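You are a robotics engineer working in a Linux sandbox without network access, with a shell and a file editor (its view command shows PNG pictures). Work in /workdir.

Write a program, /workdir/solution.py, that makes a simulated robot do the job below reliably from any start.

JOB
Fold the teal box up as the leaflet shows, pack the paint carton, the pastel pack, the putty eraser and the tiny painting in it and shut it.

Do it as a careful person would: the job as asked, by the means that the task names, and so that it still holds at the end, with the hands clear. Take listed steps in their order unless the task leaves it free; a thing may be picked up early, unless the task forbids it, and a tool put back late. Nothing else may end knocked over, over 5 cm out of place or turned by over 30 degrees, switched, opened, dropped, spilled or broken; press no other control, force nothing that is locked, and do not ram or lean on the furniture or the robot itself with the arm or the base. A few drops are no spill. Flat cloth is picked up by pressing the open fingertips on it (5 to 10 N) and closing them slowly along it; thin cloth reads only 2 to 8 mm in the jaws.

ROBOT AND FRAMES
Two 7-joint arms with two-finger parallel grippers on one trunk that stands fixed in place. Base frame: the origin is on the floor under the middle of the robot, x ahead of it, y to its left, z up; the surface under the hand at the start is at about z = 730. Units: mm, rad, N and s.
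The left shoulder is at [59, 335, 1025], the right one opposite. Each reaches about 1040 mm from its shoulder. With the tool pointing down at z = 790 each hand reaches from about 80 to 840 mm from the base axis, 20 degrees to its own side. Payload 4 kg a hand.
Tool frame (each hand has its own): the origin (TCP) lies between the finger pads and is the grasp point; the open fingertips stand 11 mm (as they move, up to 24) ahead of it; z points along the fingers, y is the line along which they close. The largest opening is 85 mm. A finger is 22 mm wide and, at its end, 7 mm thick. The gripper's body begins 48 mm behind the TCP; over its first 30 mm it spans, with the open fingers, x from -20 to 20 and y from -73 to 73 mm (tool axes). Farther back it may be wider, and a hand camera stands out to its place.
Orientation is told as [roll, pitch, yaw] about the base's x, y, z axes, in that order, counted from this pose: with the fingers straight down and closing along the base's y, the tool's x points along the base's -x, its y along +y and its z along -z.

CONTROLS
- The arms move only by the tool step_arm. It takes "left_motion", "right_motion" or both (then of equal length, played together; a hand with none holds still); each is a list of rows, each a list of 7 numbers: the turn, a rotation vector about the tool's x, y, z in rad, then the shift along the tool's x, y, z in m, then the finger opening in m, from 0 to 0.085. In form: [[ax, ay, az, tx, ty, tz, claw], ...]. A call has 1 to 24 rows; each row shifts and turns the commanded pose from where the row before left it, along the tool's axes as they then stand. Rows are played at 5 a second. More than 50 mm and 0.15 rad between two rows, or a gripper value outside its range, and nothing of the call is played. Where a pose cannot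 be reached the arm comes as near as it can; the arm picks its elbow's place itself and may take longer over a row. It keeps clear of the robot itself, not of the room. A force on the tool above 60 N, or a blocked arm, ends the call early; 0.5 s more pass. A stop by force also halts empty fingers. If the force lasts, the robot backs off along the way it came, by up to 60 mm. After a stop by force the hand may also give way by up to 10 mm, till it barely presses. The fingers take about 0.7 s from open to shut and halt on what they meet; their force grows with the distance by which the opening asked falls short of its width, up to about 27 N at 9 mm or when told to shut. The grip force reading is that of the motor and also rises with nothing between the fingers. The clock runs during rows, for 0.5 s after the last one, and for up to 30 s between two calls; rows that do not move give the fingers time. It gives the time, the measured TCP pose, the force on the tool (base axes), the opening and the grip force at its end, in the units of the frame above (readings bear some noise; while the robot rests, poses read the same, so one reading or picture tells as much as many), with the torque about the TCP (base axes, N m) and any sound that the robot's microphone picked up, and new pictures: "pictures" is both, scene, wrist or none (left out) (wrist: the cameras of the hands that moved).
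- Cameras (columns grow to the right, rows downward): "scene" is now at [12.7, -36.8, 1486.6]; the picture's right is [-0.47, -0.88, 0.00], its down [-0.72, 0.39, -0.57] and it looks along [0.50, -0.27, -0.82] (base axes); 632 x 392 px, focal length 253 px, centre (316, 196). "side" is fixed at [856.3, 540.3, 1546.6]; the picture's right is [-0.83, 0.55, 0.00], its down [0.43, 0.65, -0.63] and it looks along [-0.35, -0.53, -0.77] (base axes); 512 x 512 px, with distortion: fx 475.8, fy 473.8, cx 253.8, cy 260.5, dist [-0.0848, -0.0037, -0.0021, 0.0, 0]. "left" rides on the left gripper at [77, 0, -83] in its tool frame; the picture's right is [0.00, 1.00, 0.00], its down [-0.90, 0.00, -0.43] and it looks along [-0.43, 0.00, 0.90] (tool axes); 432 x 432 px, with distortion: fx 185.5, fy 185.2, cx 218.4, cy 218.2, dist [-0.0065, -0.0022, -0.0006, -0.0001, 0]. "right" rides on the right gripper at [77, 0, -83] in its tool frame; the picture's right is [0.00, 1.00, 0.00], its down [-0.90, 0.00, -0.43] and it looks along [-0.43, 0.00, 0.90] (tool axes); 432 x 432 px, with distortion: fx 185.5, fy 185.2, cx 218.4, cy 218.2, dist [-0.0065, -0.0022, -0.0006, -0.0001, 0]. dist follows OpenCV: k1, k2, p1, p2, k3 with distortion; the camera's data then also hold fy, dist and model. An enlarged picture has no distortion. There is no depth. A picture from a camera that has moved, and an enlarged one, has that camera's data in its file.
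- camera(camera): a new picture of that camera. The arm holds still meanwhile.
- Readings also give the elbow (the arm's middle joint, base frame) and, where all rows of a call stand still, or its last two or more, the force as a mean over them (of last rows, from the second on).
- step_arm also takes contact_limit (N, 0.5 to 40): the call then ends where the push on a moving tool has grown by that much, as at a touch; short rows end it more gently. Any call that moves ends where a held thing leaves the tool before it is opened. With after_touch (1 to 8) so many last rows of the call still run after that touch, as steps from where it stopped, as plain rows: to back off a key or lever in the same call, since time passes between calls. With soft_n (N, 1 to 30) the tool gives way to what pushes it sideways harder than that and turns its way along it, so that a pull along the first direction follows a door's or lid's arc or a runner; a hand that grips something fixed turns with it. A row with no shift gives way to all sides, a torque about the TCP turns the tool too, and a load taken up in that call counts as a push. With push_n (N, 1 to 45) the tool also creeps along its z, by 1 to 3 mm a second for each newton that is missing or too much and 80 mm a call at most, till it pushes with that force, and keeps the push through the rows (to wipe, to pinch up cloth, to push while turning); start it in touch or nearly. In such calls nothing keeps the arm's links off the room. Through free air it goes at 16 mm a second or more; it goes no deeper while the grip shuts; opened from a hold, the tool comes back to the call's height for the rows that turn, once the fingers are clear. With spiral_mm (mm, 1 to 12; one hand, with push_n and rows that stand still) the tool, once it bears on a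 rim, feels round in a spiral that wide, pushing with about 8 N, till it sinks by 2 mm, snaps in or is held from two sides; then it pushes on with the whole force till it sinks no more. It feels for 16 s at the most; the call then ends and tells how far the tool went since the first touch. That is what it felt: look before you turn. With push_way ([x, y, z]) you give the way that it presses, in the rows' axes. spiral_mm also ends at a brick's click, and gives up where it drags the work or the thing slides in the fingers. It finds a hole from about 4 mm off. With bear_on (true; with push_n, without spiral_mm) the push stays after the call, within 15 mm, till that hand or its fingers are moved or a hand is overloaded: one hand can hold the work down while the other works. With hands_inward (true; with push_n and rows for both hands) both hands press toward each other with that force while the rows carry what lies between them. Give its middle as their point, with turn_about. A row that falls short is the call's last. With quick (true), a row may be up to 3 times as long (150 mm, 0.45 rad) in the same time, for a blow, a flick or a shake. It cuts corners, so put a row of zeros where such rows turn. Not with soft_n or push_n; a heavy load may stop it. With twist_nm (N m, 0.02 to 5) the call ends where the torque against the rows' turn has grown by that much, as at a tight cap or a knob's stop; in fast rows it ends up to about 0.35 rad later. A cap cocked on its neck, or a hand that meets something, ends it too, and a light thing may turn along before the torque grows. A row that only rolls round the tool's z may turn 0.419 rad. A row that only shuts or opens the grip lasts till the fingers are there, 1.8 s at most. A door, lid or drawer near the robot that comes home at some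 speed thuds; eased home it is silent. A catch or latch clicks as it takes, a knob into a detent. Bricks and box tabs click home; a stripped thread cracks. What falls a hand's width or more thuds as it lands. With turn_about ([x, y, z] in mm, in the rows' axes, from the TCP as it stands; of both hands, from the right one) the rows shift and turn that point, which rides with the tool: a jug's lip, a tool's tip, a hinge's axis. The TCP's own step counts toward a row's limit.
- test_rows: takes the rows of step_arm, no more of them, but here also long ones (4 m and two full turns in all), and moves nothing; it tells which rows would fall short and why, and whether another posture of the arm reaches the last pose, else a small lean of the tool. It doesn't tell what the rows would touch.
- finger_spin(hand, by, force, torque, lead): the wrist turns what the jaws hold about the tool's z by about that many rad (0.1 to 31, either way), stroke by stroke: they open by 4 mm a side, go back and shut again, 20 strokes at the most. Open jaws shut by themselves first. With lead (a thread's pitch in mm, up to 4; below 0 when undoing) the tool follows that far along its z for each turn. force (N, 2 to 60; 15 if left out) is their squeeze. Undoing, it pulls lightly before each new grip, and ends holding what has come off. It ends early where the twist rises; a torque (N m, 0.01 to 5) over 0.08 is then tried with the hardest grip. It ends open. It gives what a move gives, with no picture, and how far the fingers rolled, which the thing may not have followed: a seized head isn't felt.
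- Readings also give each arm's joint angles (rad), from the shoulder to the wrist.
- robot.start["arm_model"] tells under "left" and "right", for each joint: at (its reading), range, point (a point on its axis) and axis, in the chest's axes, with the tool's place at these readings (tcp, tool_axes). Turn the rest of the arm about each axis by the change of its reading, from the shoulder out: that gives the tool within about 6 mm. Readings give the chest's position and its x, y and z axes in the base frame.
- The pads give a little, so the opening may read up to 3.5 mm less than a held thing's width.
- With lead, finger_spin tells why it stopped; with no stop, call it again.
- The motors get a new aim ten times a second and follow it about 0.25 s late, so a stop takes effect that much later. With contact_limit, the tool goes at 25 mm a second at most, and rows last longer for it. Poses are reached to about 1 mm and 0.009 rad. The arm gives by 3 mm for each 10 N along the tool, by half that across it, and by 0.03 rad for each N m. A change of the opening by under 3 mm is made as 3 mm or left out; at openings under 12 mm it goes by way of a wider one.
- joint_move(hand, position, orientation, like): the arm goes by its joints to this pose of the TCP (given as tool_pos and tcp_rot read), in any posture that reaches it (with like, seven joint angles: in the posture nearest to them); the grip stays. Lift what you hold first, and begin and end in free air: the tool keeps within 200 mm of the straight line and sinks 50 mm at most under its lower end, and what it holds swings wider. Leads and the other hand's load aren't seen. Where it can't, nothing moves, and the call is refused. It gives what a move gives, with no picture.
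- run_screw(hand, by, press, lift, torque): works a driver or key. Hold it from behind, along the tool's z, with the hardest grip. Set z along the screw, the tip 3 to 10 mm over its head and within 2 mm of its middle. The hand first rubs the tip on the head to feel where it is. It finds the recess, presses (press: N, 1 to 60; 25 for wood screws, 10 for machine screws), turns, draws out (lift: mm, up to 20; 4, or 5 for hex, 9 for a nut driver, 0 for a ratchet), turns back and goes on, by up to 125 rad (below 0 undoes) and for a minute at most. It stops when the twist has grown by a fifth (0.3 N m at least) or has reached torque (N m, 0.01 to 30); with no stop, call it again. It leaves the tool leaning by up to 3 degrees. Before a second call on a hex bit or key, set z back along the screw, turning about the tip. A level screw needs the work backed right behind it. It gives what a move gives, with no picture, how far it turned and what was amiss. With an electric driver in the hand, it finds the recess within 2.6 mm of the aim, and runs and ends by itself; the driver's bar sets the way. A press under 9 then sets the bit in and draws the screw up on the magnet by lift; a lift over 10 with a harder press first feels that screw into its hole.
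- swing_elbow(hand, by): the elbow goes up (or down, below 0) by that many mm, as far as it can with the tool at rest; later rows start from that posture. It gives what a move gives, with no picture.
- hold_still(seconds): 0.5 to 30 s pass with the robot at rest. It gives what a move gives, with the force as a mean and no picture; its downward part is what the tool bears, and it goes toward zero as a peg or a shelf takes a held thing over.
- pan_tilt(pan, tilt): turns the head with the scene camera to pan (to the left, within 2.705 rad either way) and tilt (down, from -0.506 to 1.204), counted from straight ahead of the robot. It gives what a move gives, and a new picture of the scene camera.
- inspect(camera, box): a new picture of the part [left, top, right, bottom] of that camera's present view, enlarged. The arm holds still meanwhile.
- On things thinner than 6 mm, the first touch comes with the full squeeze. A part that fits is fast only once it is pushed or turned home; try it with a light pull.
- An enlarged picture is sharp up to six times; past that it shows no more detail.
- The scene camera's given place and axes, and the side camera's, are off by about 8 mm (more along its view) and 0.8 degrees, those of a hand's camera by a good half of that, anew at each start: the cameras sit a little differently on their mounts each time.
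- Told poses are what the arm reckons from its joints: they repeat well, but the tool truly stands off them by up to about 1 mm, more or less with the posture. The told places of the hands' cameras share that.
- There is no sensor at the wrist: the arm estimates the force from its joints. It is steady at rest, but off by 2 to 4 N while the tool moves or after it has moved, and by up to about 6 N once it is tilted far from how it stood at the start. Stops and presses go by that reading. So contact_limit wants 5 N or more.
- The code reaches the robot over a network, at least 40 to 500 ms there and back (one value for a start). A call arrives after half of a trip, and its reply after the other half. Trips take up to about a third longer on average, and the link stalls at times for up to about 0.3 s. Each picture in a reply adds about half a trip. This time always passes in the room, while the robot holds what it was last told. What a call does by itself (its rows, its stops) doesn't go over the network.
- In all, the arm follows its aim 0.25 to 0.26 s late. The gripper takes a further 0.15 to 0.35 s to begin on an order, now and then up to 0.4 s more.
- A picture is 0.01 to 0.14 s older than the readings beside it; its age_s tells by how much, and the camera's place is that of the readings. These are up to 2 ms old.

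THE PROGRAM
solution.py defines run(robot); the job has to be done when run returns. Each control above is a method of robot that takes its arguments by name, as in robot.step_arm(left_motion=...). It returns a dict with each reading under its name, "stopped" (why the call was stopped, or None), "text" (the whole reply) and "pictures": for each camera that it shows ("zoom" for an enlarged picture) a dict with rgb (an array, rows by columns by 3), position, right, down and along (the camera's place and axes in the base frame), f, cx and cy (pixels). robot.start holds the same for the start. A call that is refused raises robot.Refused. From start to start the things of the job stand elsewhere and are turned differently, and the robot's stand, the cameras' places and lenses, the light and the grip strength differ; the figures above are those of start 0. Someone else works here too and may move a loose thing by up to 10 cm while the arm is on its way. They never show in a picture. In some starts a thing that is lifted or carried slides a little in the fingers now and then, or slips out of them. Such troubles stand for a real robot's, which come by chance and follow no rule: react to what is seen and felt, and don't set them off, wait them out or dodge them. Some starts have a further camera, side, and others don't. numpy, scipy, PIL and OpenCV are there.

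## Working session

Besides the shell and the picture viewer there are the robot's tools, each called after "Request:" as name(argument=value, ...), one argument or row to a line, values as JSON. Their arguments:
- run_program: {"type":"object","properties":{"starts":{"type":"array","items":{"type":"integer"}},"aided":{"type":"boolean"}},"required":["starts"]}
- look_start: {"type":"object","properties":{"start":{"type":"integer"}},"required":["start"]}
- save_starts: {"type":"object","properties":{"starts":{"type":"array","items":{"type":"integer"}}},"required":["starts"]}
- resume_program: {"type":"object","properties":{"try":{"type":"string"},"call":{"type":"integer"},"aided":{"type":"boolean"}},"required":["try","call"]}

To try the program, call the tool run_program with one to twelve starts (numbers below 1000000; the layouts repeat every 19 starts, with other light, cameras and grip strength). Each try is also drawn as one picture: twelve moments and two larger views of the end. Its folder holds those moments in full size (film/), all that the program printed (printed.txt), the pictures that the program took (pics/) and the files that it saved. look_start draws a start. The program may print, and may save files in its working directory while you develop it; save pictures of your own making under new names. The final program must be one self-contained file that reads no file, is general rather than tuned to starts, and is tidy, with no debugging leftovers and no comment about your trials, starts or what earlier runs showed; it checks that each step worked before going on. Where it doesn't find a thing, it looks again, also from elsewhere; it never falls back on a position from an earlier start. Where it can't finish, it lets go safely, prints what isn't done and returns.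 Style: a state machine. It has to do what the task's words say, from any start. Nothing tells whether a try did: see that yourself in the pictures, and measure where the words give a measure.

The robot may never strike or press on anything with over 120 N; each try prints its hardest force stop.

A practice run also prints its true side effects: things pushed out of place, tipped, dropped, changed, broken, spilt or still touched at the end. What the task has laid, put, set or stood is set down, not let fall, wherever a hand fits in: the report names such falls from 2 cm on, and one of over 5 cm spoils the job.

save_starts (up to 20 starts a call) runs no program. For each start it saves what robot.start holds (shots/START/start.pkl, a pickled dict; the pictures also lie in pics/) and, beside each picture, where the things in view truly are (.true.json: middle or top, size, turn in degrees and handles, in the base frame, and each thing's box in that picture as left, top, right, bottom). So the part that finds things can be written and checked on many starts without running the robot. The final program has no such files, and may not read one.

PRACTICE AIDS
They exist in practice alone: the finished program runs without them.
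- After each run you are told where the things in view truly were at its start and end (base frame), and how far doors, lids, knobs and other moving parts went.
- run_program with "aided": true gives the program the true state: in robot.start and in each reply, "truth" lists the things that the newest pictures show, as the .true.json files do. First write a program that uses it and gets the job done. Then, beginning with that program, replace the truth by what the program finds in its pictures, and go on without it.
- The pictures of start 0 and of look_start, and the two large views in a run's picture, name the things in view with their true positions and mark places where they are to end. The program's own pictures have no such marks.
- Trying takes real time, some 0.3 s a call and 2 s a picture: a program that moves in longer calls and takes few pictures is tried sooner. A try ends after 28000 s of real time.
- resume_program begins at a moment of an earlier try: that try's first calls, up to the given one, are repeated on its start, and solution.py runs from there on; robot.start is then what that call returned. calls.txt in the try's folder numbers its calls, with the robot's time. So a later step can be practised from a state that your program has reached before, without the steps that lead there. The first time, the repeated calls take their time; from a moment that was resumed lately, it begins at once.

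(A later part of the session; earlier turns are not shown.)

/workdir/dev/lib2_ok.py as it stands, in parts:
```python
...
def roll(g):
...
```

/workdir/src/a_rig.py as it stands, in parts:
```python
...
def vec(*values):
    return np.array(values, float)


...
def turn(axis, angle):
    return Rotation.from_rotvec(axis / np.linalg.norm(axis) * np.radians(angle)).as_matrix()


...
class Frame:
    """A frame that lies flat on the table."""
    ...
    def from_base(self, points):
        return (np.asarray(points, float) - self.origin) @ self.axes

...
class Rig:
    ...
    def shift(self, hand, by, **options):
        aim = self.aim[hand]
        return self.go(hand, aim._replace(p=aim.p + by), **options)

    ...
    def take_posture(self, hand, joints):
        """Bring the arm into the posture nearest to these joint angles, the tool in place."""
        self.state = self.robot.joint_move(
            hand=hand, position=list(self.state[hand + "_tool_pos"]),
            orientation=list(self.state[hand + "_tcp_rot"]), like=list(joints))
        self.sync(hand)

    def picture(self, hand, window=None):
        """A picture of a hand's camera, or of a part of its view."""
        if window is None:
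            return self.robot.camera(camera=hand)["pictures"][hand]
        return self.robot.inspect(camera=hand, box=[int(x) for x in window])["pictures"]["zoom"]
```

View /workdir/pics/m.png

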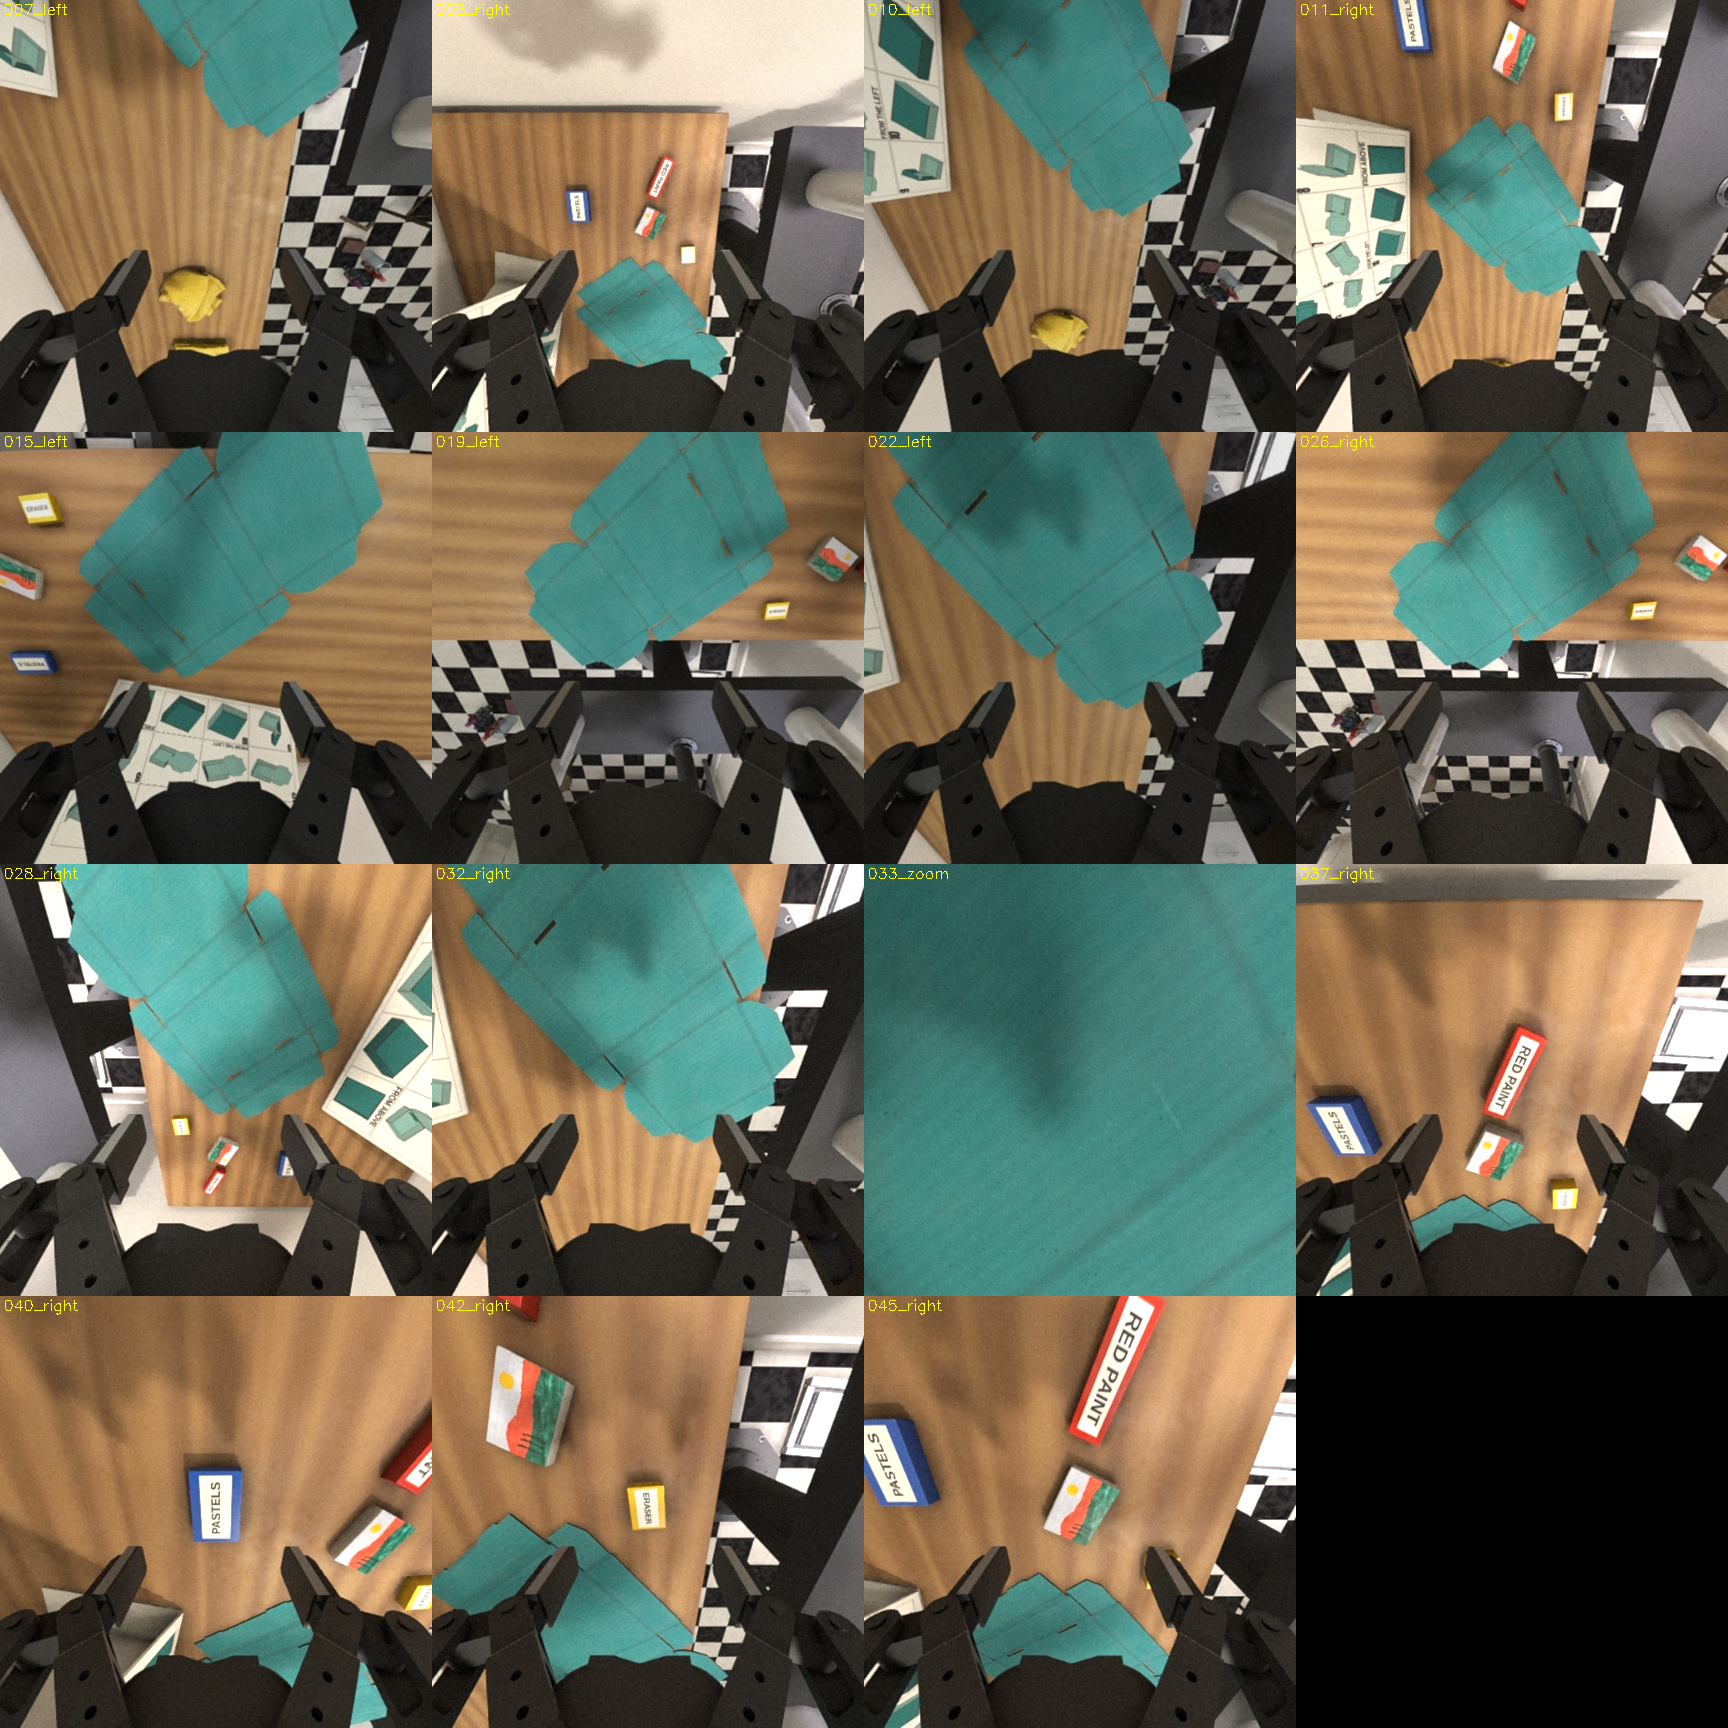

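```bash
cd /workdir; cat > src/b_model.py <<'E'

# ---------------------------------------------------------------- the box

BOARD = 3.0
Panel = namedtuple("Panel", "parent hinge out outline")
Edges = namedtuple("Edges", "points along outward owner")


def symmetric(*half):
    return [*half, *((-u, v) for u, v in reversed(half))]


def cut_panels():
    """Each panel's parent, a point of its crease, its way outward and its flat outline."""
    panels = {
        "floor": (None, (0, 0), (0, 1), symmetric((101.5, -81.6), (101.5, 81.5))),
        "front wall": ("floor", (0, -81.6), (0, -1), symmetric((103, -129.7), (103, -81.6))),
        "wall top": ("front wall", (0, -129.7), (0, -1),
                     symmetric((99.5, -136.5), (99.5, -129.7))),
        "inner wall": ("wall top", (0, -136.5), (0, -1), symmetric((97, -182), (99.5, -136.5))),
        "back wall": ("floor", (0, 81.5), (0, 1), symmetric((103, 81.5), (103, 129.7))),
        "lid": ("back wall", (0, 129.7), (0, 1), symmetric((97.2, 129.7), (97.2, 282.1))),
        "flap": ("lid", (0, 282.1), (0, 1), symmetric((94, 282.1), (81, 322))),
    }
    for side, s in (("left", -1), ("right", 1)):
        parts = {
            "side": ("floor", (101.5, 0), (1, 0),
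                     [(101.5, -78.2), (149.8, -78.2), (149.8, 78.2), (101.5, 78.2)]),
            "front ear": (side + " side", (126, -78.2), (0, -1),
                          [(104.5, -137), (138, -137), (148, -117), (148, -78.2), (104.5, -78.2)]),
            "back ear": (side + " side", (126, 78.2), (0, 1),
                         [(104.5, 78.2), (148, 78.2), (148, 112), (138, 132), (104.5, 132)]),
            "wing": ("lid", (97.2, 205), (1, 0),
                     [(97.2, 135), (107, 138.5), (117, 147.5), (125, 157.5), (136.2, 180),
                      (136.2, 261), (97.2, 275)]),
        }
        for part, (parent, hinge, out, outline) in parts.items():
            panels[side + " " + part] = (parent, (s * hinge[0], hinge[1]), (s * out[0], out[1]),
                                         [(s * u, v) for u, v in outline[::s]])
    return {name: Panel(parent, vec(*hinge, BOARD / 2), vec(*out, 0), np.array(outline, float))
            for name, (parent, hinge, out, outline) in panels.items()}


PANELS = cut_panels()


def inside(outline, points):
    """Which points lie within a convex outline that runs counterclockwise."""
    side = np.roll(outline, -1, axis=0) - outline
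    to = points[:, None, :2] - outline
    return (side[:, 0] * to[..., 1] - side[:, 1] * to[..., 0] >= 0).all(axis=1)


def on_blank(points):
    return np.any([inside(panel.outline, points) for panel in PANELS.values()], axis=0)


def cut_edges(spacing=5):
    """Points along the cut edges of the flat blank, in the middle of the board."""
    rows = []
    for index, panel in enumerate(PANELS.values()):
        for a, b in zip(panel.outline, np.roll(panel.outline, -1, axis=0)):
            length = np.linalg.norm(b - a)
            du, dv = (b - a) / length
            count = int(length / spacing)
            for part in (np.arange(count) + 0.5) / max(count, 1):
                rows.append([*(a + part * (b - a)), BOARD / 2, du, dv, 0, dv, -du, 0, index])
    rows = np.array(rows)
    rows = rows[~on_blank(rows[:, :3] + 0.5 * rows[:, 6:9])]
    return Edges(rows[:, :3], rows[:, 3:6], rows[:, 6:9], rows[:, 9].astype(int))


EDGES = cut_edges()
GRID = np.stack(np.meshgrid(np.arange(-168, 170, 16), np.arange(-200, 345, 16), BOARD / 2),
                axis=-1).reshape(-1, 3)


class Box:
    """Where the box lies and how far each crease is bent."""

    def __init__(self, frame, angles=None):
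        self.frame = frame
        self.angles = {**dict.fromkeys(PANELS, 0.0), **(angles or {})}
        self.placing = {None: (frame.axes, frame.origin)}
        for name, panel in PANELS.items():
            axes, origin = self.placing[panel.parent]
            bend = turn(np.cross(panel.out, Z), self.angles[name])
            self.placing[name] = (axes @ bend, origin + axes @ (panel.hinge - bend @ panel.hinge))

    def bent(self, angles):
        return Box(self.frame, {**self.angles, **angles})

    def placed(self, frame):
        return Box(frame, self.angles)

    def to_base(self, name, points):
        axes, origin = self.placing[name]
        return origin + np.asarray(points, float) @ axes.T

    def face_edges(self, eye):
        """The cut edges in the base frame, on the face of each panel that the eye sees."""
        axes, origin = (np.array(x)[EDGES.owner] for x in zip(*map(self.placing.get, PANELS)))
        points, along, outward = (np.einsum("nij,nj->ni", axes, x) for x in EDGES[:3])
        points += origin
        normal = axes[:, :, 2]
        facing = np.sign(np.sum(normal * (eye - points), axis=1, keepdims=True))
        return Edges(points + normal * facing * BOARD / 2, along, outward, EDGES.owner)

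    def crossings(self, eye, points):
        """For each panel, where the rays from the eye through the points meet it.

        The result is a share of the way to the point, or infinite for a miss.
        """
        shares = []
        for name, panel in PANELS.items():
            axes, origin = self.placing[name]
            start, ray = (eye - origin) @ axes, (points - eye) @ axes
            share = (BOARD / 2 - start[2]) / np.where(np.abs(ray[:, 2]) < 1e-9, 1e-9, ray[:, 2])
            hit = inside(panel.outline, start + share[:, None] * ray) & (share > 0)
            shares.append(np.where(hit, share, np.inf))
        return np.array(shares)

    def surface(self):
        """Points spread over all the panels, in the base frame."""
        return np.vstack([self.to_base(name, GRID[inside(panel.outline, GRID)])
                          for name, panel in PANELS.items()])

E
cat > src/c_vision.py <<'E'

# ---------------------------------------------------------------- seeing

def sample(image, pixels, outside=0.0):
    """The image's values at fractional pixel places."""
    return ndimage.map_coordinates(image, [pixels[..., 1], pixels[..., 0]], order=1, cval=outside)


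def ramp(value, low, high):
    return np.clip((value - low) / (high - low), 0, 1)


class View:
    """A picture of a wrist camera, with what is known of that camera's place."""

    def __init__(self, picture, tool_axes, mount):
        self.camera = picture
        self.tool_axes = tool_axes
        self.mount = mount
        rgb = picture["rgb"].astype(np.float32)
        smooth = cv2.GaussianBlur(rgb, (0, 0), 0.7) + 6
        self.light = smooth.max(axis=2)
        green = np.log(smooth[..., 1] / smooth[..., 0])
        blue = np.log(smooth[..., 2] / smooth[..., 1])
        self.green, self.blue = green, blue
        self.clear = np.ones(self.light.shape, np.float32)
        self.clear[int(0.57 * len(rgb)):] = 0
        self.teal = ramp(green, 0.12, 0.32) * ramp(blue, 0.35, 0.22) * self.clear
        self.card = rgb[..., 1] - 0.73 * rgb[..., 0]

    def eye(self):
        return self.camera["position"] + self.tool_axes @ self.mount[3:]

    def project(self, points, mount=None):
        """Pixel places of base points. The mount is the camera's true turn and shift."""
        camera, tool = self.camera, self.tool_axes
        mount = self.mount if mount is None else mount
        told = np.array([camera["right"], camera["down"], camera["along"]]).T
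        axes = Rotation.from_rotvec(tool @ mount[:3], degrees=True).as_matrix() @ told
        local = (points - camera["position"] - tool @ mount[3:]) @ axes
        depth = np.maximum(local[..., 2], 1)
        x, y = (np.clip(local[..., i] / depth, -2, 2) for i in (0, 1))
        k1, k2, p1, p2, k3 = camera.get("dist", np.zeros(5))
        r2 = x * x + y * y
        gain = 1 + r2 * (k1 + r2 * (k2 + r2 * k3))
        x, y = (x * gain + 2 * p1 * x * y + p2 * (r2 + 2 * x * x),
                y * gain + 2 * p2 * x * y + p1 * (r2 + 2 * y * y))
        return np.stack([camera["cx"] + x * camera["f"],
                         camera["cy"] + y * camera.get("fy", camera["f"])], axis=-1)

    def at(self, image, points):
        return sample(image, self.project(points))

    def edge_normals(self, edges):
        """Pixel places of edge points, the way off the panel there and the face's scale."""
        pixels = self.project(edges.points)
        along = self.project(edges.points + edges.along) - pixels
        normals = along[:, ::-1] * (1, -1) / (np.linalg.norm(along, axis=1, keepdims=True) + 1e-9)
        scale = np.sum((self.project(edges.points + edges.outward) - pixels) * normals, axis=1)
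        return pixels, normals * np.sign(scale)[:, None], np.abs(scale)


Matches = namedtuple("Matches", "view points normals found expected")


def match_outline(view, box, reach):
    """Pair the model's outline with the nearest places where teal ends in the picture."""
    eye = view.eye()
    edges = box.face_edges(eye)
    pixels, normals, scale = view.edge_normals(edges)
    beyond = edges.points + edges.outward * (3 / np.maximum(scale, 0.1))[:, None]
    usable = (np.isinf(box.crossings(eye, beyond)).all(axis=0) & (scale > 0.12)
              & (sample(view.clear, pixels + 3 * normals) * sample(view.clear, pixels - 3 * normals)
                 > 0.99))
    pixels, normals = pixels[usable], normals[usable]
    offsets = np.arange(-reach - 3, reach + 3.01, 0.5)
    lines = pixels[:, None] + offsets[:, None] * normals[:, None]
    fall = -ndimage.gaussian_filter1d(sample(view.card, lines, np.nan), 1.5, axis=1, order=1)
    teal = sample(view.teal, lines)
    fall = np.nan_to_num(fall)[:, 5:-5]
    score = (fall * teal[:, :-10] * (1 - teal[:, 10:] * 0.7))[:, 1:-1]
    best = score.argmax(axis=1) + 1
    row = np.arange(len(best))
    before, peak, after = (fall[row, best + i] for i in (-1, 0, 1))
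    fine = np.clip((after - before) / (2 * np.maximum(2 * peak - before - after, 1e-3)), -1, 1)
    found = pixels + (offsets[best + 5] + 0.5 * fine)[:, None] * normals
    good = score.max(axis=1, initial=0) > 2.5
    points = box.frame.from_base(edges.points[usable][good])
    return Matches(view, points, normals[good], found[good], int(usable.sum()))


def misfit(matches, frame, mount=None):
    pixels = matches.view.project(frame.to_base(matches.points), mount)
    return np.sum((pixels - matches.found) * matches.normals, axis=1)


def fit_frame(views, box, mounts=(), reaches=(10, 5, 3)):
    """Shift and turn the box onto its outline; the mounts given are corrected along with it.

    Returns the box and the share of its outline that the pictures bear out.
    """
    spread = np.tile([0.5, 0.5, 0.5, 4, 4, 4], len(mounts))
    for reach in reaches:
        matches = [match_outline(view, box, reach) for view in views]

        def residuals(x):
            frame = box.frame.moved(*x[:3])
            trial = {id(mount): x[3 + 6 * i:9 + 6 * i] for i, mount in enumerate(mounts)}
            errors = [misfit(m, frame, trial.get(id(m.view.mount))) for m in matches]
            return np.concatenate([*errors, x[:3] / 30, x[3:] / spread / 2])

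        x = optimize.least_squares(residuals, np.concatenate([np.zeros(3), *mounts]),
                                   loss="cauchy", f_scale=reach / 5).x
        box = box.placed(box.frame.moved(*x[:3]))
        for i, mount in enumerate(mounts):
            mount[:] = x[3 + 6 * i:9 + 6 * i]
    agreeing = sum(np.sum(np.abs(misfit(m, box.frame)) < 1.2) for m in matches)
    return box, agreeing / max(40, sum(m.expected for m in matches))


def search_frame(views, box, distance, angle):
    """The place within a distance and an angle where the box covers the teal best."""
    frame = box.frame
    on = box.surface()
    around = frame.to_base(GRID)
    around = around[np.isinf(box.crossings(views[0].eye(), around)).all(axis=0)]
    points = frame.from_base(np.vstack([on, around]))
    weights = np.r_[np.ones(len(on)), -np.ones(len(around))]
    evidence = [cv2.GaussianBlur(view.teal - view.clear / 2, (0, 0), 2) for view in views]
    for step, swing in ((20, 10), (6, 3)):
        shifts = np.arange(-distance, distance + 1, step)
        shifts = np.stack(np.meshgrid(shifts, shifts, 0), axis=-1).reshape(-1, 1, 3)
        trials = []
        for dyaw in np.arange(-angle, angle + 1, swing):
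            moved = frame.moved(dyaw=dyaw).to_base(points) + shifts
            score = sum(view.at(image, moved) for view, image in zip(views, evidence)) @ weights
            trials.append((score.max(), *shifts[score.argmax(), 0, :2], dyaw))
        frame = frame.moved(*max(trials)[1:])
        distance, angle = 18, 9
    return box.placed(frame)

E
cat > dev/vt.py <<'E'
import json,glob,pickle,time,os
exec(''.join(open('/workdir/src/'+f).read() for f in sorted(os.listdir('/workdir/src')) if f[0] in 'abcd'))
np.set_printoptions(precision=2,suppress=True,linewidth=200)
CT=np.array([[0,1,0],[-.9026,0,-.4305],[-.4305,0,.9026]]).T
def load(f,mounts):
    c=json.load(open(f[:-4]+'.json'));c={k:np.array(v) if isinstance(v,list) else v for k,v in c.items()};c['rgb']=cv2.imread(f)[:,:,::-1].copy()
    ax=np.array([c['right'],c['down'],c['along']]).T@CT.T
    return View(c,ax,mounts['left' if 'left' in f else 'right'])
def draw(v,box,S=2):
    im=cv2.resize(v.camera['rgb'][:,:,::-1],None,fx=S,fy=S,interpolation=cv2.INTER_CUBIC)
    for p in v.project(box.face_edges(v.eye()).points): cv2.circle(im,tuple(int(x) for x in ((p+.5)*S-.5)*16),12,(255,0,255),-1,cv2.LINE_AA,4)
    return im
E
cat > /tmp/t.py <<'E'
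exec(open('dev/vt.py').read())
for s,tr in((20,(501,121,147)),(30,(397,15,-2)),(31,(488,54.5,36))):
    mounts={L:np.zeros(6),R:np.zeros(6)}
    fs=[f for f in sorted(glob.glob(f'runs/038_start{s}/pics/*t.png')) if '000_' not in f][:10]
    vs=[load(f,mounts) for f in fs];t=time.time()
    b=search_frame(vs[:4],Box(Frame(470,30,0,730)),160,180);print(b.frame.origin,b.frame.yaw,time.time()-t)
    b,q=fit_frame(vs,b,[mounts[L],mounts[R]],(10,5,3,3));print(s,b.frame.origin,b.frame.yaw,tr,q,mounts,time.time()-t)
    for v in vs:
        b1,q=fit_frame([v],b);m=match_outline(v,b,3);print('  ',b1.frame.origin-b.frame.origin,round(b1.frame.yaw-b.frame.yaw,2),round(q,2),m.expected,np.median(misfit(m,b.frame)).round(2),np.median(abs(misfit(m,b.frame))).round(2))
    pickle.dump((b.frame.origin,b.frame.yaw,mounts),open(f'/tmp/cal{s}.pkl','wb'))
E
python3 /tmp/t.py; cat runs/038_start31/pics/033_zoom.json runs/038_start31/pics/032_right.json
```

```text
[504. 118. 730.] 147 2.049875497817993
20 [501.39 120.52 730.  ] 147.02986537213548 (501, 121, 147) 0.9182291666666667 {'left': array([ -0.06,  -0.35,   0.29,   2.24,   6.21, -10.32]), 'right': array([-0.59, -0.35, -0.06,  1.77, -9.8 , -6.32])} 2.3890504837036133
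   [0.41 0.55 0.  ] 0.04 0.9 115 -0.03 0.17
   [-0.66  2.26  0.  ] 0.24 0.1 5 0.51 0.51
   [0.08 0.04 0.  ] -0.05 0.95 213 0.13 0.34
   [ 0.33 -0.39  0.  ] 0.04 0.95 201 -0.16 0.22
   [ 0.32 -0.18  0.  ] -0.04 0.95 268 0.06 0.32
   [ 0.56 -0.19  0.  ] -0.04 0.94 276 -0.06 0.36
   [-0.53 -0.79  0.  ] -0.06 0.93 177 0.05 0.38
   [-0.17 -0.05  0.  ] -0.09 0.93 275 -0.08 0.42
   [-0.22  0.71  0.  ] 0.13 0.94 214 0.01 0.36
   [-0.66 -0.14  0.  ] 0.0 0.91 176 0.1 0.46
[396.  22. 730.] -3 1.5467889308929443
30 [397.26  15.99 730.  ] -2.231231837488388 (397, 15, -2) 0.8925281473899693 {'left': array([-0.36,  0.22, -0.15,  0.79, -4.1 ,  3.86]), 'right': array([ 0.75, -0.57,  0.28, -0.08,  3.1 , -4.89])} 1.8955698013305664
   [-0.69  0.58  0.  ] -0.1 1.0 128 -0.2 0.3
   [0. 0. 0.] 0.0 0.0 0 nan nan
   [0.48 0.41 0.  ] 0.04 1.0 214 -0.0 0.23
   [-0.32 -3.34  0.  ] 0.01 0.93 192 0.17 0.41
   [0.85 0.5  0.  ] 0.18 0.94 315 0.06 0.42
   [0.68 0.47 0.  ] -0.06 0.96 313 -0.12 0.42
   [-0.11  0.71  0.  ] -0.04 1.0 142 0.14 0.31
   [-0.34 -1.17  0.  ] -0.0 0.96 312 0.11 0.4
   [-1.99 -1.12  0.  ] -0.0 0.98 190 -0.26 0.99
   [-0.18 -1.22  0.  ] 0.08 1.0 148 -0.22 0.28
[490.  50. 730.] 37 1.5432696342468262
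31 [488.18  54.31 730.  ] 36.568964552075855 (488, 54.5, 36) 0.9427821522309712 {'left': array([-0.41, -0.48, -0.12, -0.44,  1.39, -2.77]), 'right': array([ 0.25, -0.36, -0.17, -3.2 ,  4.65,  2.66])} 1.8361859321594238
   [0.13 0.2  0.  ] -0.15 0.99 135 -0.16 0.25
   [0. 0. 0.] 0.0 0.0 0 nan nan
   [-0.1   0.17  0.  ] -0.12 0.96 233 -0.03 0.3
   [ 0.46 -0.36  0.  ] 0.03 0.94 179 0.07 0.25
   [-0.26  0.34  0.  ] 0.06 0.93 259 0.09 0.38
   [0.25 0.04 0.  ] 0.07 0.94 269 0.06 0.36
   [-0.39  0.29  0.  ] -0.14 0.92 174 0.11 0.32
   [ 0.21 -0.12  0.  ] 0.16 0.95 267 0.05 0.37
   [ 0.01 -0.19  0.  ] -0.0 0.94 215 0.04 0.29
   [-0.05 -0.16  0.  ] -0.03 0.91 174 0.06 0.31
{"position": [452.9, 90.2, 1014.1], "right": [-1.0, -0.0019, -0.0004], "down": [-0.0018, 0.9037, 0.4282], "along": [-0.0005, 0.4282, -0.9037], "f": 564.5, "cx": 211.0, "cy": 579.0, "age_s": 0.028}{"position": [452.8, 90.2, 1014.1], "right": [-1.0, -0.0019, -0.0003], "down": [-0.0018, 0.9037, 0.4282], "along": [-0.0006, 0.4282, -0.9037], "f": 185.5, "cx": 218.4, "cy": 218.2, "fy": 185.2, "dist": [-0.0065, -0.0022, -0.0006, -0.0001, 0], "model": "radial", "age_s": 0.024}
numpy/_core/fromnumeric.py:3860: RuntimeWarning: Mean of empty slice.
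  return _methods._mean(a, axis=axis, dtype=dtype,
numpy/_core/_methods.py:144: RuntimeWarning: invalid value encountered in scalar divide
  ret = ret.dtype.type(ret / rcount)
```

```bash
cd /workdir; cat > /tmp/t.py <<'E'
exec(open('dev/vt.py').read())
S=3.2
v_,u_=np.meshgrid(np.arange(-195,335,1/S),np.arange(-160,160,1/S))
acc=np.zeros(u_.shape+(3,));W=np.zeros(u_.shape);res={}
for s in (20,30,31):
    o,yaw,mounts=pickle.load(open(f'/tmp/cal{s}.pkl','rb'))
    fs=[f for f in sorted(glob.glob(f'runs/038_start{s}/pics/*t.png')) if '000_' not in f][4:10]
    for f in fs:
        v=load(f,mounts);b,q=fit_frame([v],Box(Frame(*o[:2],yaw,730)))
        P=b.frame.to_base(np.stack([u_,v_,u_*0+3],-1));px=v.project(P).astype(np.float32)
        w=(cv2.remap(v.clear,px[...,0],px[...,1],cv2.INTER_LINEAR)>.99)*(300/((P-v.eye())@v.camera['along']))**4
        acc+=cv2.remap(v.camera['rgb'],px[...,0],px[...,1],cv2.INTER_CUBIC)*w[...,None];W+=w
        m=match_outline(v,b,3);e=misfit(m,b.frame)*(((b.frame.to_base(m.points)-v.eye())@v.camera['along'])/185)
        for p,x in zip(m.points,e): res.setdefault((abs(round(p[0])),round(p[1])),[]).append(-x)
im=np.clip(acc/np.maximum(W,1e-6)[...,None]*1.3,0,255).astype(np.uint8)[:,:,::-1].copy()
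for p in PANELS.values():
    q=(p.outline[:,::-1]+(195,160))*S;cv2.polylines(im,[(q*16).astype(np.int32)],True,(255,0,255),1,cv2.LINE_AA,4)
cv2.imwrite('pics/m.png',im)
print(' '.join(f'{k[0]},{k[1]}:{np.median(x):.1f}' for k,x in sorted(res.items(),key=lambda kv:(kv[0][1],kv[0][0])) if len(x)>6))
E
python3 /tmp/t.py
```

```text
3,-182:0.3 8,-182:0.3 13,-182:0.2 18,-182:0.4 23,-182:0.4 28,-182:0.3 33,-182:0.3 38,-182:1.1 43,-182:3.4 48,-182:3.4 49,-182:3.3 54,-182:3.3 59,-182:3.4 64,-182:3.4 69,-182:3.3 74,-182:1.2 79,-182:0.2 84,-182:0.4 89,-182:0.4 94,-182:0.0 97,-179:-1.0 97,-174:-0.8 98,-169:-0.9 98,-164:-0.8 98,-159:-0.7 99,-154:-0.7 99,-149:-0.8 99,-144:-0.7 99,-139:-0.8 107,-137:1.4 113,-137:1.4 118,-137:1.2 124,-137:1.3 130,-137:1.2 135,-137:1.1 139,-135:0.2 139,-134:0.4 100,-130:0.2 142,-130:0.4 144,-124:0.4 147,-120:0.3 147,-119:0.2 148,-114:-0.2 148,-109:-0.3 148,-103:-0.2 148,-98:-0.4 148,-92:-0.3 148,-87:-0.3 148,-81:-0.1 150,-76:-0.6 150,-71:-0.3 150,-66:-0.4 150,-61:-0.3 150,-55:-0.3 150,-50:-0.4 150,-45:-0.3 150,-40:-0.4 150,-35:-0.5 150,-30:-0.4 150,-25:-0.4 150,-20:-0.5 150,-15:-0.4 150,-10:-0.4 150,-5:-0.4 150,0:-0.4 150,5:-0.3 150,10:-0.3 150,15:-0.4 150,20:-0.4 150,25:-0.4 150,30:-0.3 150,35:-0.4 150,40:-0.4 150,45:-0.6 150,50:-0.4 150,55:-0.5 150,61:-0.4 150,66:-0.4 150,71:-0.5 150,76:-0.6 148,81:-0.4 148,87:-0.6 148,92:-0.5 148,98:-0.5 148,104:-0.4 148,109:-0.5 147,114:0.1 147,115:0.1 144,119:0.2 144,120:0.2 142,124:0.2 142,125:0.2 139,129:0.2 100,130:-0.4 139,130:0.4 97,132:0.0 107,132:0.9 113,132:1.3 118,132:1.3 124,132:1.4 130,132:1.4 135,132:1.3 100,136:-0.4 105,138:-0.3 109,141:0.3 110,141:-0.0 114,145:0.2 115,145:0.4 119,150:0.4 123,155:0.0 126,160:0.1 128,164:0.6 131,169:0.7 133,173:0.7 135,178:0.7 136,183:0.7 136,188:0.7 136,193:0.8 136,198:0.9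 136,203:0.8 136,208:0.8 136,213:0.8 136,218:0.8 136,223:0.7 136,228:0.8 136,233:0.7 136,238:0.6 136,243:0.7 136,248:0.7 136,253:0.7 136,258:0.6 134,262:-0.4 129,264:-0.2 124,265:0.3 119,267:0.5 114,269:0.5 109,271:0.7 105,272:1.2 100,274:1.4 97,280:0.6 95,282:1.0 93,285:-0.4 92,290:-0.7 90,295:-0.7 88,300:-0.6 87,305:-0.4 85,310:-0.5 83,315:-0.4 82,320:-0.4 3,322:0.5 8,322:0.4 13,322:0.4 18,322:0.5 23,322:0.4 28,322:0.2 33,322:0.4 38,322:0.6 43,322:0.5 48,322:0.3 53,322:0.3 58,322:0.2 63,322:0.2 68,322:0.3 73,322:0.2 78,322:0.1
```

View /workdir/pics/m.png

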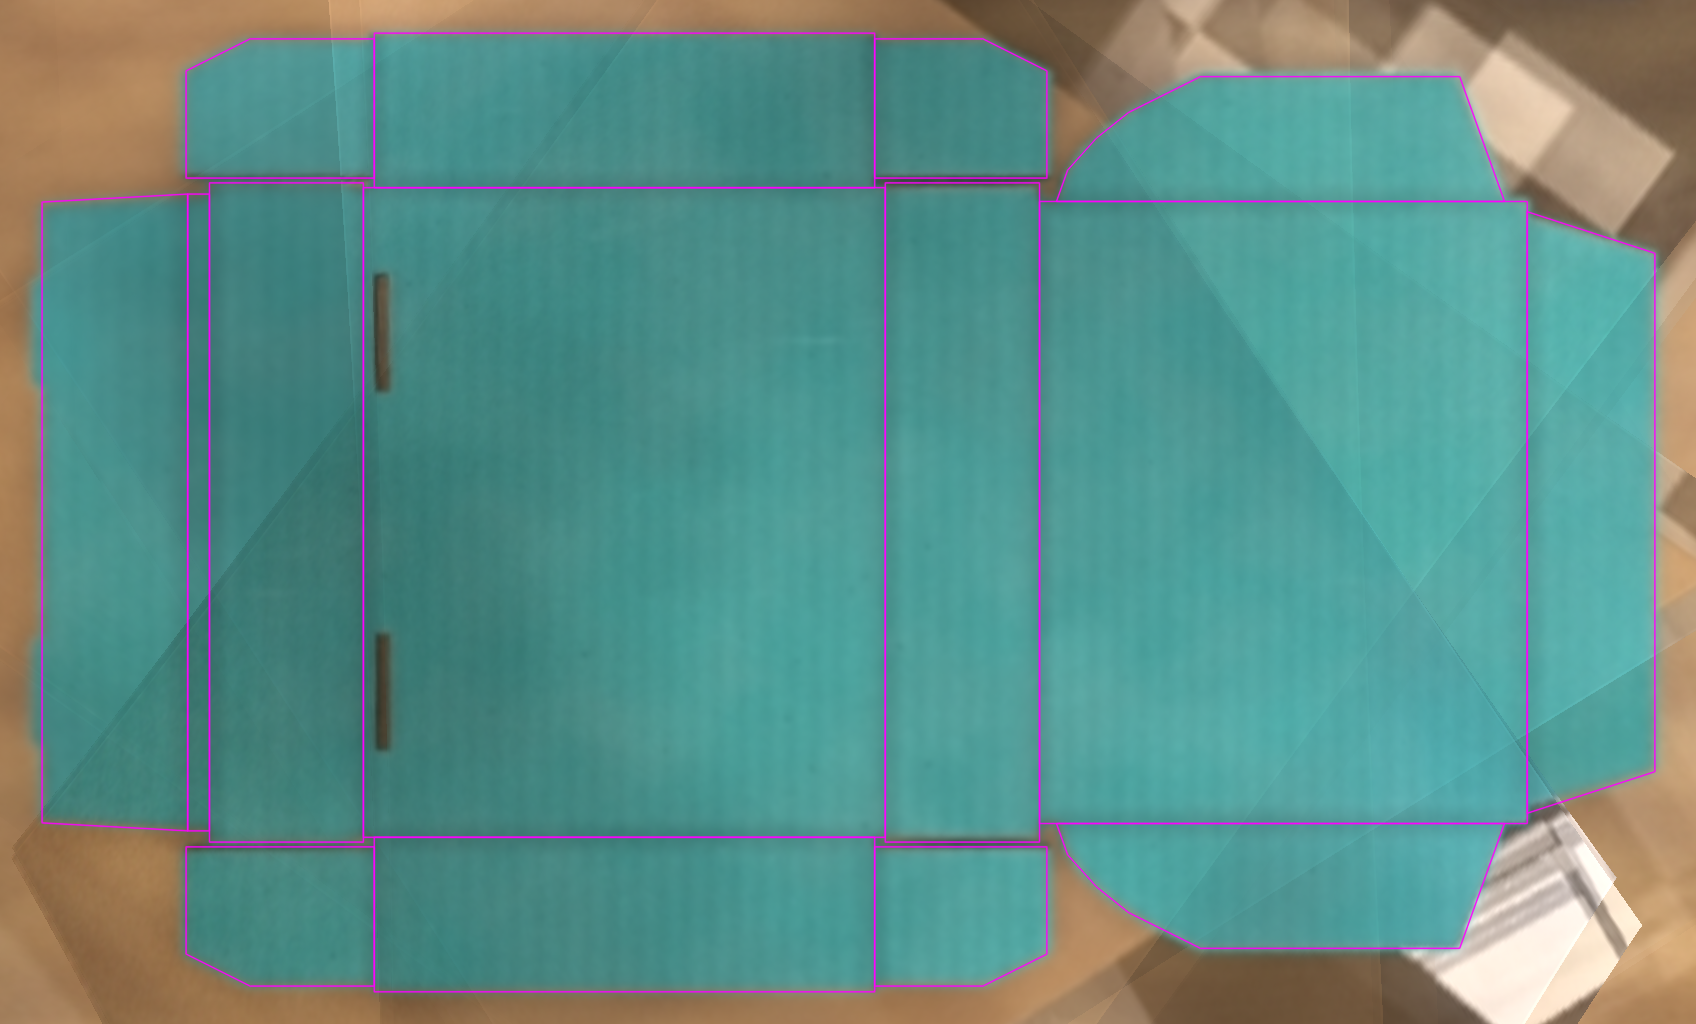

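```bash
cd /workdir; python3 - <<'E'
s=open('src/b_model.py').read()
s=s.replace("symmetric((99.5, -136.5), (99.5, -129.7))","symmetric((98.7, -136.5), (98.7, -129.7))")
s=s.replace('''        "inner wall": ("wall top", (0, -136.5), (0, -1), symmetric((97, -182), (99.5, -136.5))),''','''        "inner wall": ("wall top", (0, -136.5), (0, -1),
                       symmetric((96.1, -182.3), (98.7, -136.5))),''')
s=s.replace("symmetric((97.2, 129.7), (97.2, 282.1))","symmetric((97.5, 129.7), (97.5, 282.1))").replace("symmetric((94, 282.1), (81, 322))","symmetric((93.4, 282.1), (80.5, 322.3))")
s=s.replace("(149.8, -78.2), (149.8, 78.2)","(149.5, -78.2), (149.5, 78.2)")
s=s.replace("[(104.5, -137), (138, -137), (148, -117), (148, -78.2), (104.5, -78.2)]","[(104.5, -138.3), (137.7, -138.3), (147.7, -118.3), (147.7, -78.2),\n                           (104.5, -78.2)]")
s=s.replace("[(104.5, 78.2), (148, 78.2), (148, 112), (138, 132), (104.5, 132)]","[(104.5, 78.2), (147.7, 78.2), (147.7, 113.3), (137.7, 133.3),\n                          (104.5, 133.3)]")
s=s.replace('''[(97.2, 135), (107, 138.5), (117, 147.5), (125, 157.5), (136.2, 180),
                      (136.2, 261), (97.2, 275)]),''','''[(97.2, 135), (107, 138.5), (117, 147.2), (125.3, 157.3), (136.9, 180),
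                      (136.9, 260.3), (97.2, 276.8)]),
            "tab": ("inner wall", (57, -182.3), (0, -1),
                    [(41, -185.3), (73, -185.3), (74, -182.3), (40, -182.3)]),''')
open('src/b_model.py','w').write(s)
E
cat > /tmp/t.py <<'E'
exec(open('dev/vt.py').read())
import matplotlib
E
python3 /tmp/t.py 2>&1 | tail -1
cat > /tmp/t.py <<'E'
exec(open('dev/vt.py').read())
def XY(g,b): return np.clip(((g+2)*200).astype(int),0,799),np.clip(((1.2-b)*200).astype(int),0,699)
H=np.zeros((700,800))
for s in range(19):
  for h in(L,R):
    v=load(f'shots/{s}/pics/000_{h}.png',{L:np.zeros(6),R:np.zeros(6)})
    m=(v.clear>0)&(v.light>45);x,y=XY(v.green[m],v.blue[m]);np.add.at(H,(y,x),1)
    w=m&(abs(v.green+.33)<.2)&(abs(v.blue+.48)<.25);t=m&(v.teal>.9);n=m&(abs(v.green)<.15)&(abs(v.blue)<.2)&(v.light>120)
    f=lambda k:'%5.2f %5.2f sd %.2f %.2f'%(np.median(v.green[k]),np.median(v.blue[k]),v.green[k].std(),v.blue[k].std()) if k.sum()>50 else ' '*24
    if h==R: print(s,h[0],'wood',f(w),'teal',f(t),'white',f(n))
im=cv2.applyColorMap(np.clip(np.log1p(H)*40,0,255).astype(np.uint8),cv2.COLORMAP_INFERNO)
for g in np.arange(-2,2,.5):
    x,y=XY(np.array(g),np.array(g));cv2.line(im,(int(x),0),(int(x),700),(70,70,70));cv2.line(im,(0,int(y)),(800,int(y)),(70,70,70));cv2.putText(im,str(g),(int(x),12),0,.4,(255,255,255));cv2.putText(im,str(g),(0,int(y)),0,.4,(255,255,255))
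cv2.imwrite('pics/m.png',im)
E
python3 /tmp/t.py
```

```text
ModuleNotFoundError: No module named 'matplotlib'
0 r wood -0.24 -0.31 sd 0.03 0.05 teal  0.65 -0.03 sd 0.07 0.03 white -0.03 -0.06 sd 0.01 0.02
1 r wood -0.25 -0.30 sd 0.02 0.04 teal  0.67  0.05 sd 0.05 0.01 white -0.02 -0.01 sd 0.01 0.02
2 r wood -0.28 -0.38 sd 0.03 0.05 teal  0.60 -0.08 sd 0.07 0.02 white -0.07 -0.12 sd 0.02 0.02
3 r wood -0.22 -0.31 sd 0.02 0.04 teal  0.70  0.01 sd 0.08 0.02 white  0.01 -0.03 sd 0.02 0.02
4 r wood -0.31 -0.38 sd 0.03 0.05 teal  0.60 -0.08 sd 0.06 0.02 white -0.09 -0.11 sd 0.01 0.02
5 r wood -0.25 -0.33 sd 0.02 0.03 teal  0.66 -0.00 sd 0.07 0.01 white -0.01 -0.03 sd 0.02 0.02
6 r wood -0.26 -0.33 sd 0.02 0.06 teal  0.64 -0.03 sd 0.08 0.04 white -0.04 -0.07 sd 0.01 0.02
7 r wood -0.30 -0.39 sd 0.03 0.05 teal  0.61 -0.05 sd 0.06 0.02 white -0.07 -0.09 sd 0.01 0.02
8 r wood -0.29 -0.40 sd 0.03 0.05 teal  0.60 -0.08 sd 0.06 0.02 white -0.06 -0.11 sd 0.01 0.01
9 r wood -0.25 -0.32 sd 0.03 0.03 teal  0.65 -0.01 sd 0.06 0.01 white -0.03 -0.04 sd 0.01 0.02
10 r wood -0.26 -0.34 sd 0.03 0.05 teal  0.61 -0.03 sd 0.06 0.02 white -0.04 -0.05 sd 0.02 0.03
11 r wood -0.25 -0.30 sd 0.02 0.04 teal  0.65  0.02 sd 0.07 0.01 white -0.03 -0.02 sd 0.02 0.03
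12 r wood -0.23 -0.30 sd 0.02 0.05 teal  0.66 -0.03 sd 0.07 0.03 white -0.02 -0.06 sd 0.02 0.02
13 r wood -0.29 -0.35 sd 0.03 0.05 teal  0.63 -0.03 sd 0.06 0.02 white -0.05 -0.07 sd 0.01 0.02
14 r wood -0.21 -0.30 sd 0.02 0.04 teal  0.69  0.02 sd 0.08 0.02 white  0.01 -0.02 sd 0.01 0.01
15 r wood -0.30 -0.39 sd 0.02 0.04 teal  0.58 -0.06 sd 0.06 0.02 white -0.08 -0.11 sd 0.02 0.02
16 r wood -0.29 -0.36 sd 0.03 0.04 teal  0.61 -0.04 sd 0.06 0.03 white -0.05 -0.07 sd 0.01 0.01
17 r wood -0.27 -0.36 sd 0.02 0.04 teal  0.63 -0.06 sd 0.06 0.01 white -0.05 -0.09 sd 0.01 0.01
18 r wood -0.27 -0.37 sd 0.03 0.04 teal  0.61 -0.07 sd 0.08 0.01 white -0.05 -0.10 sd 0.01 0.01
```

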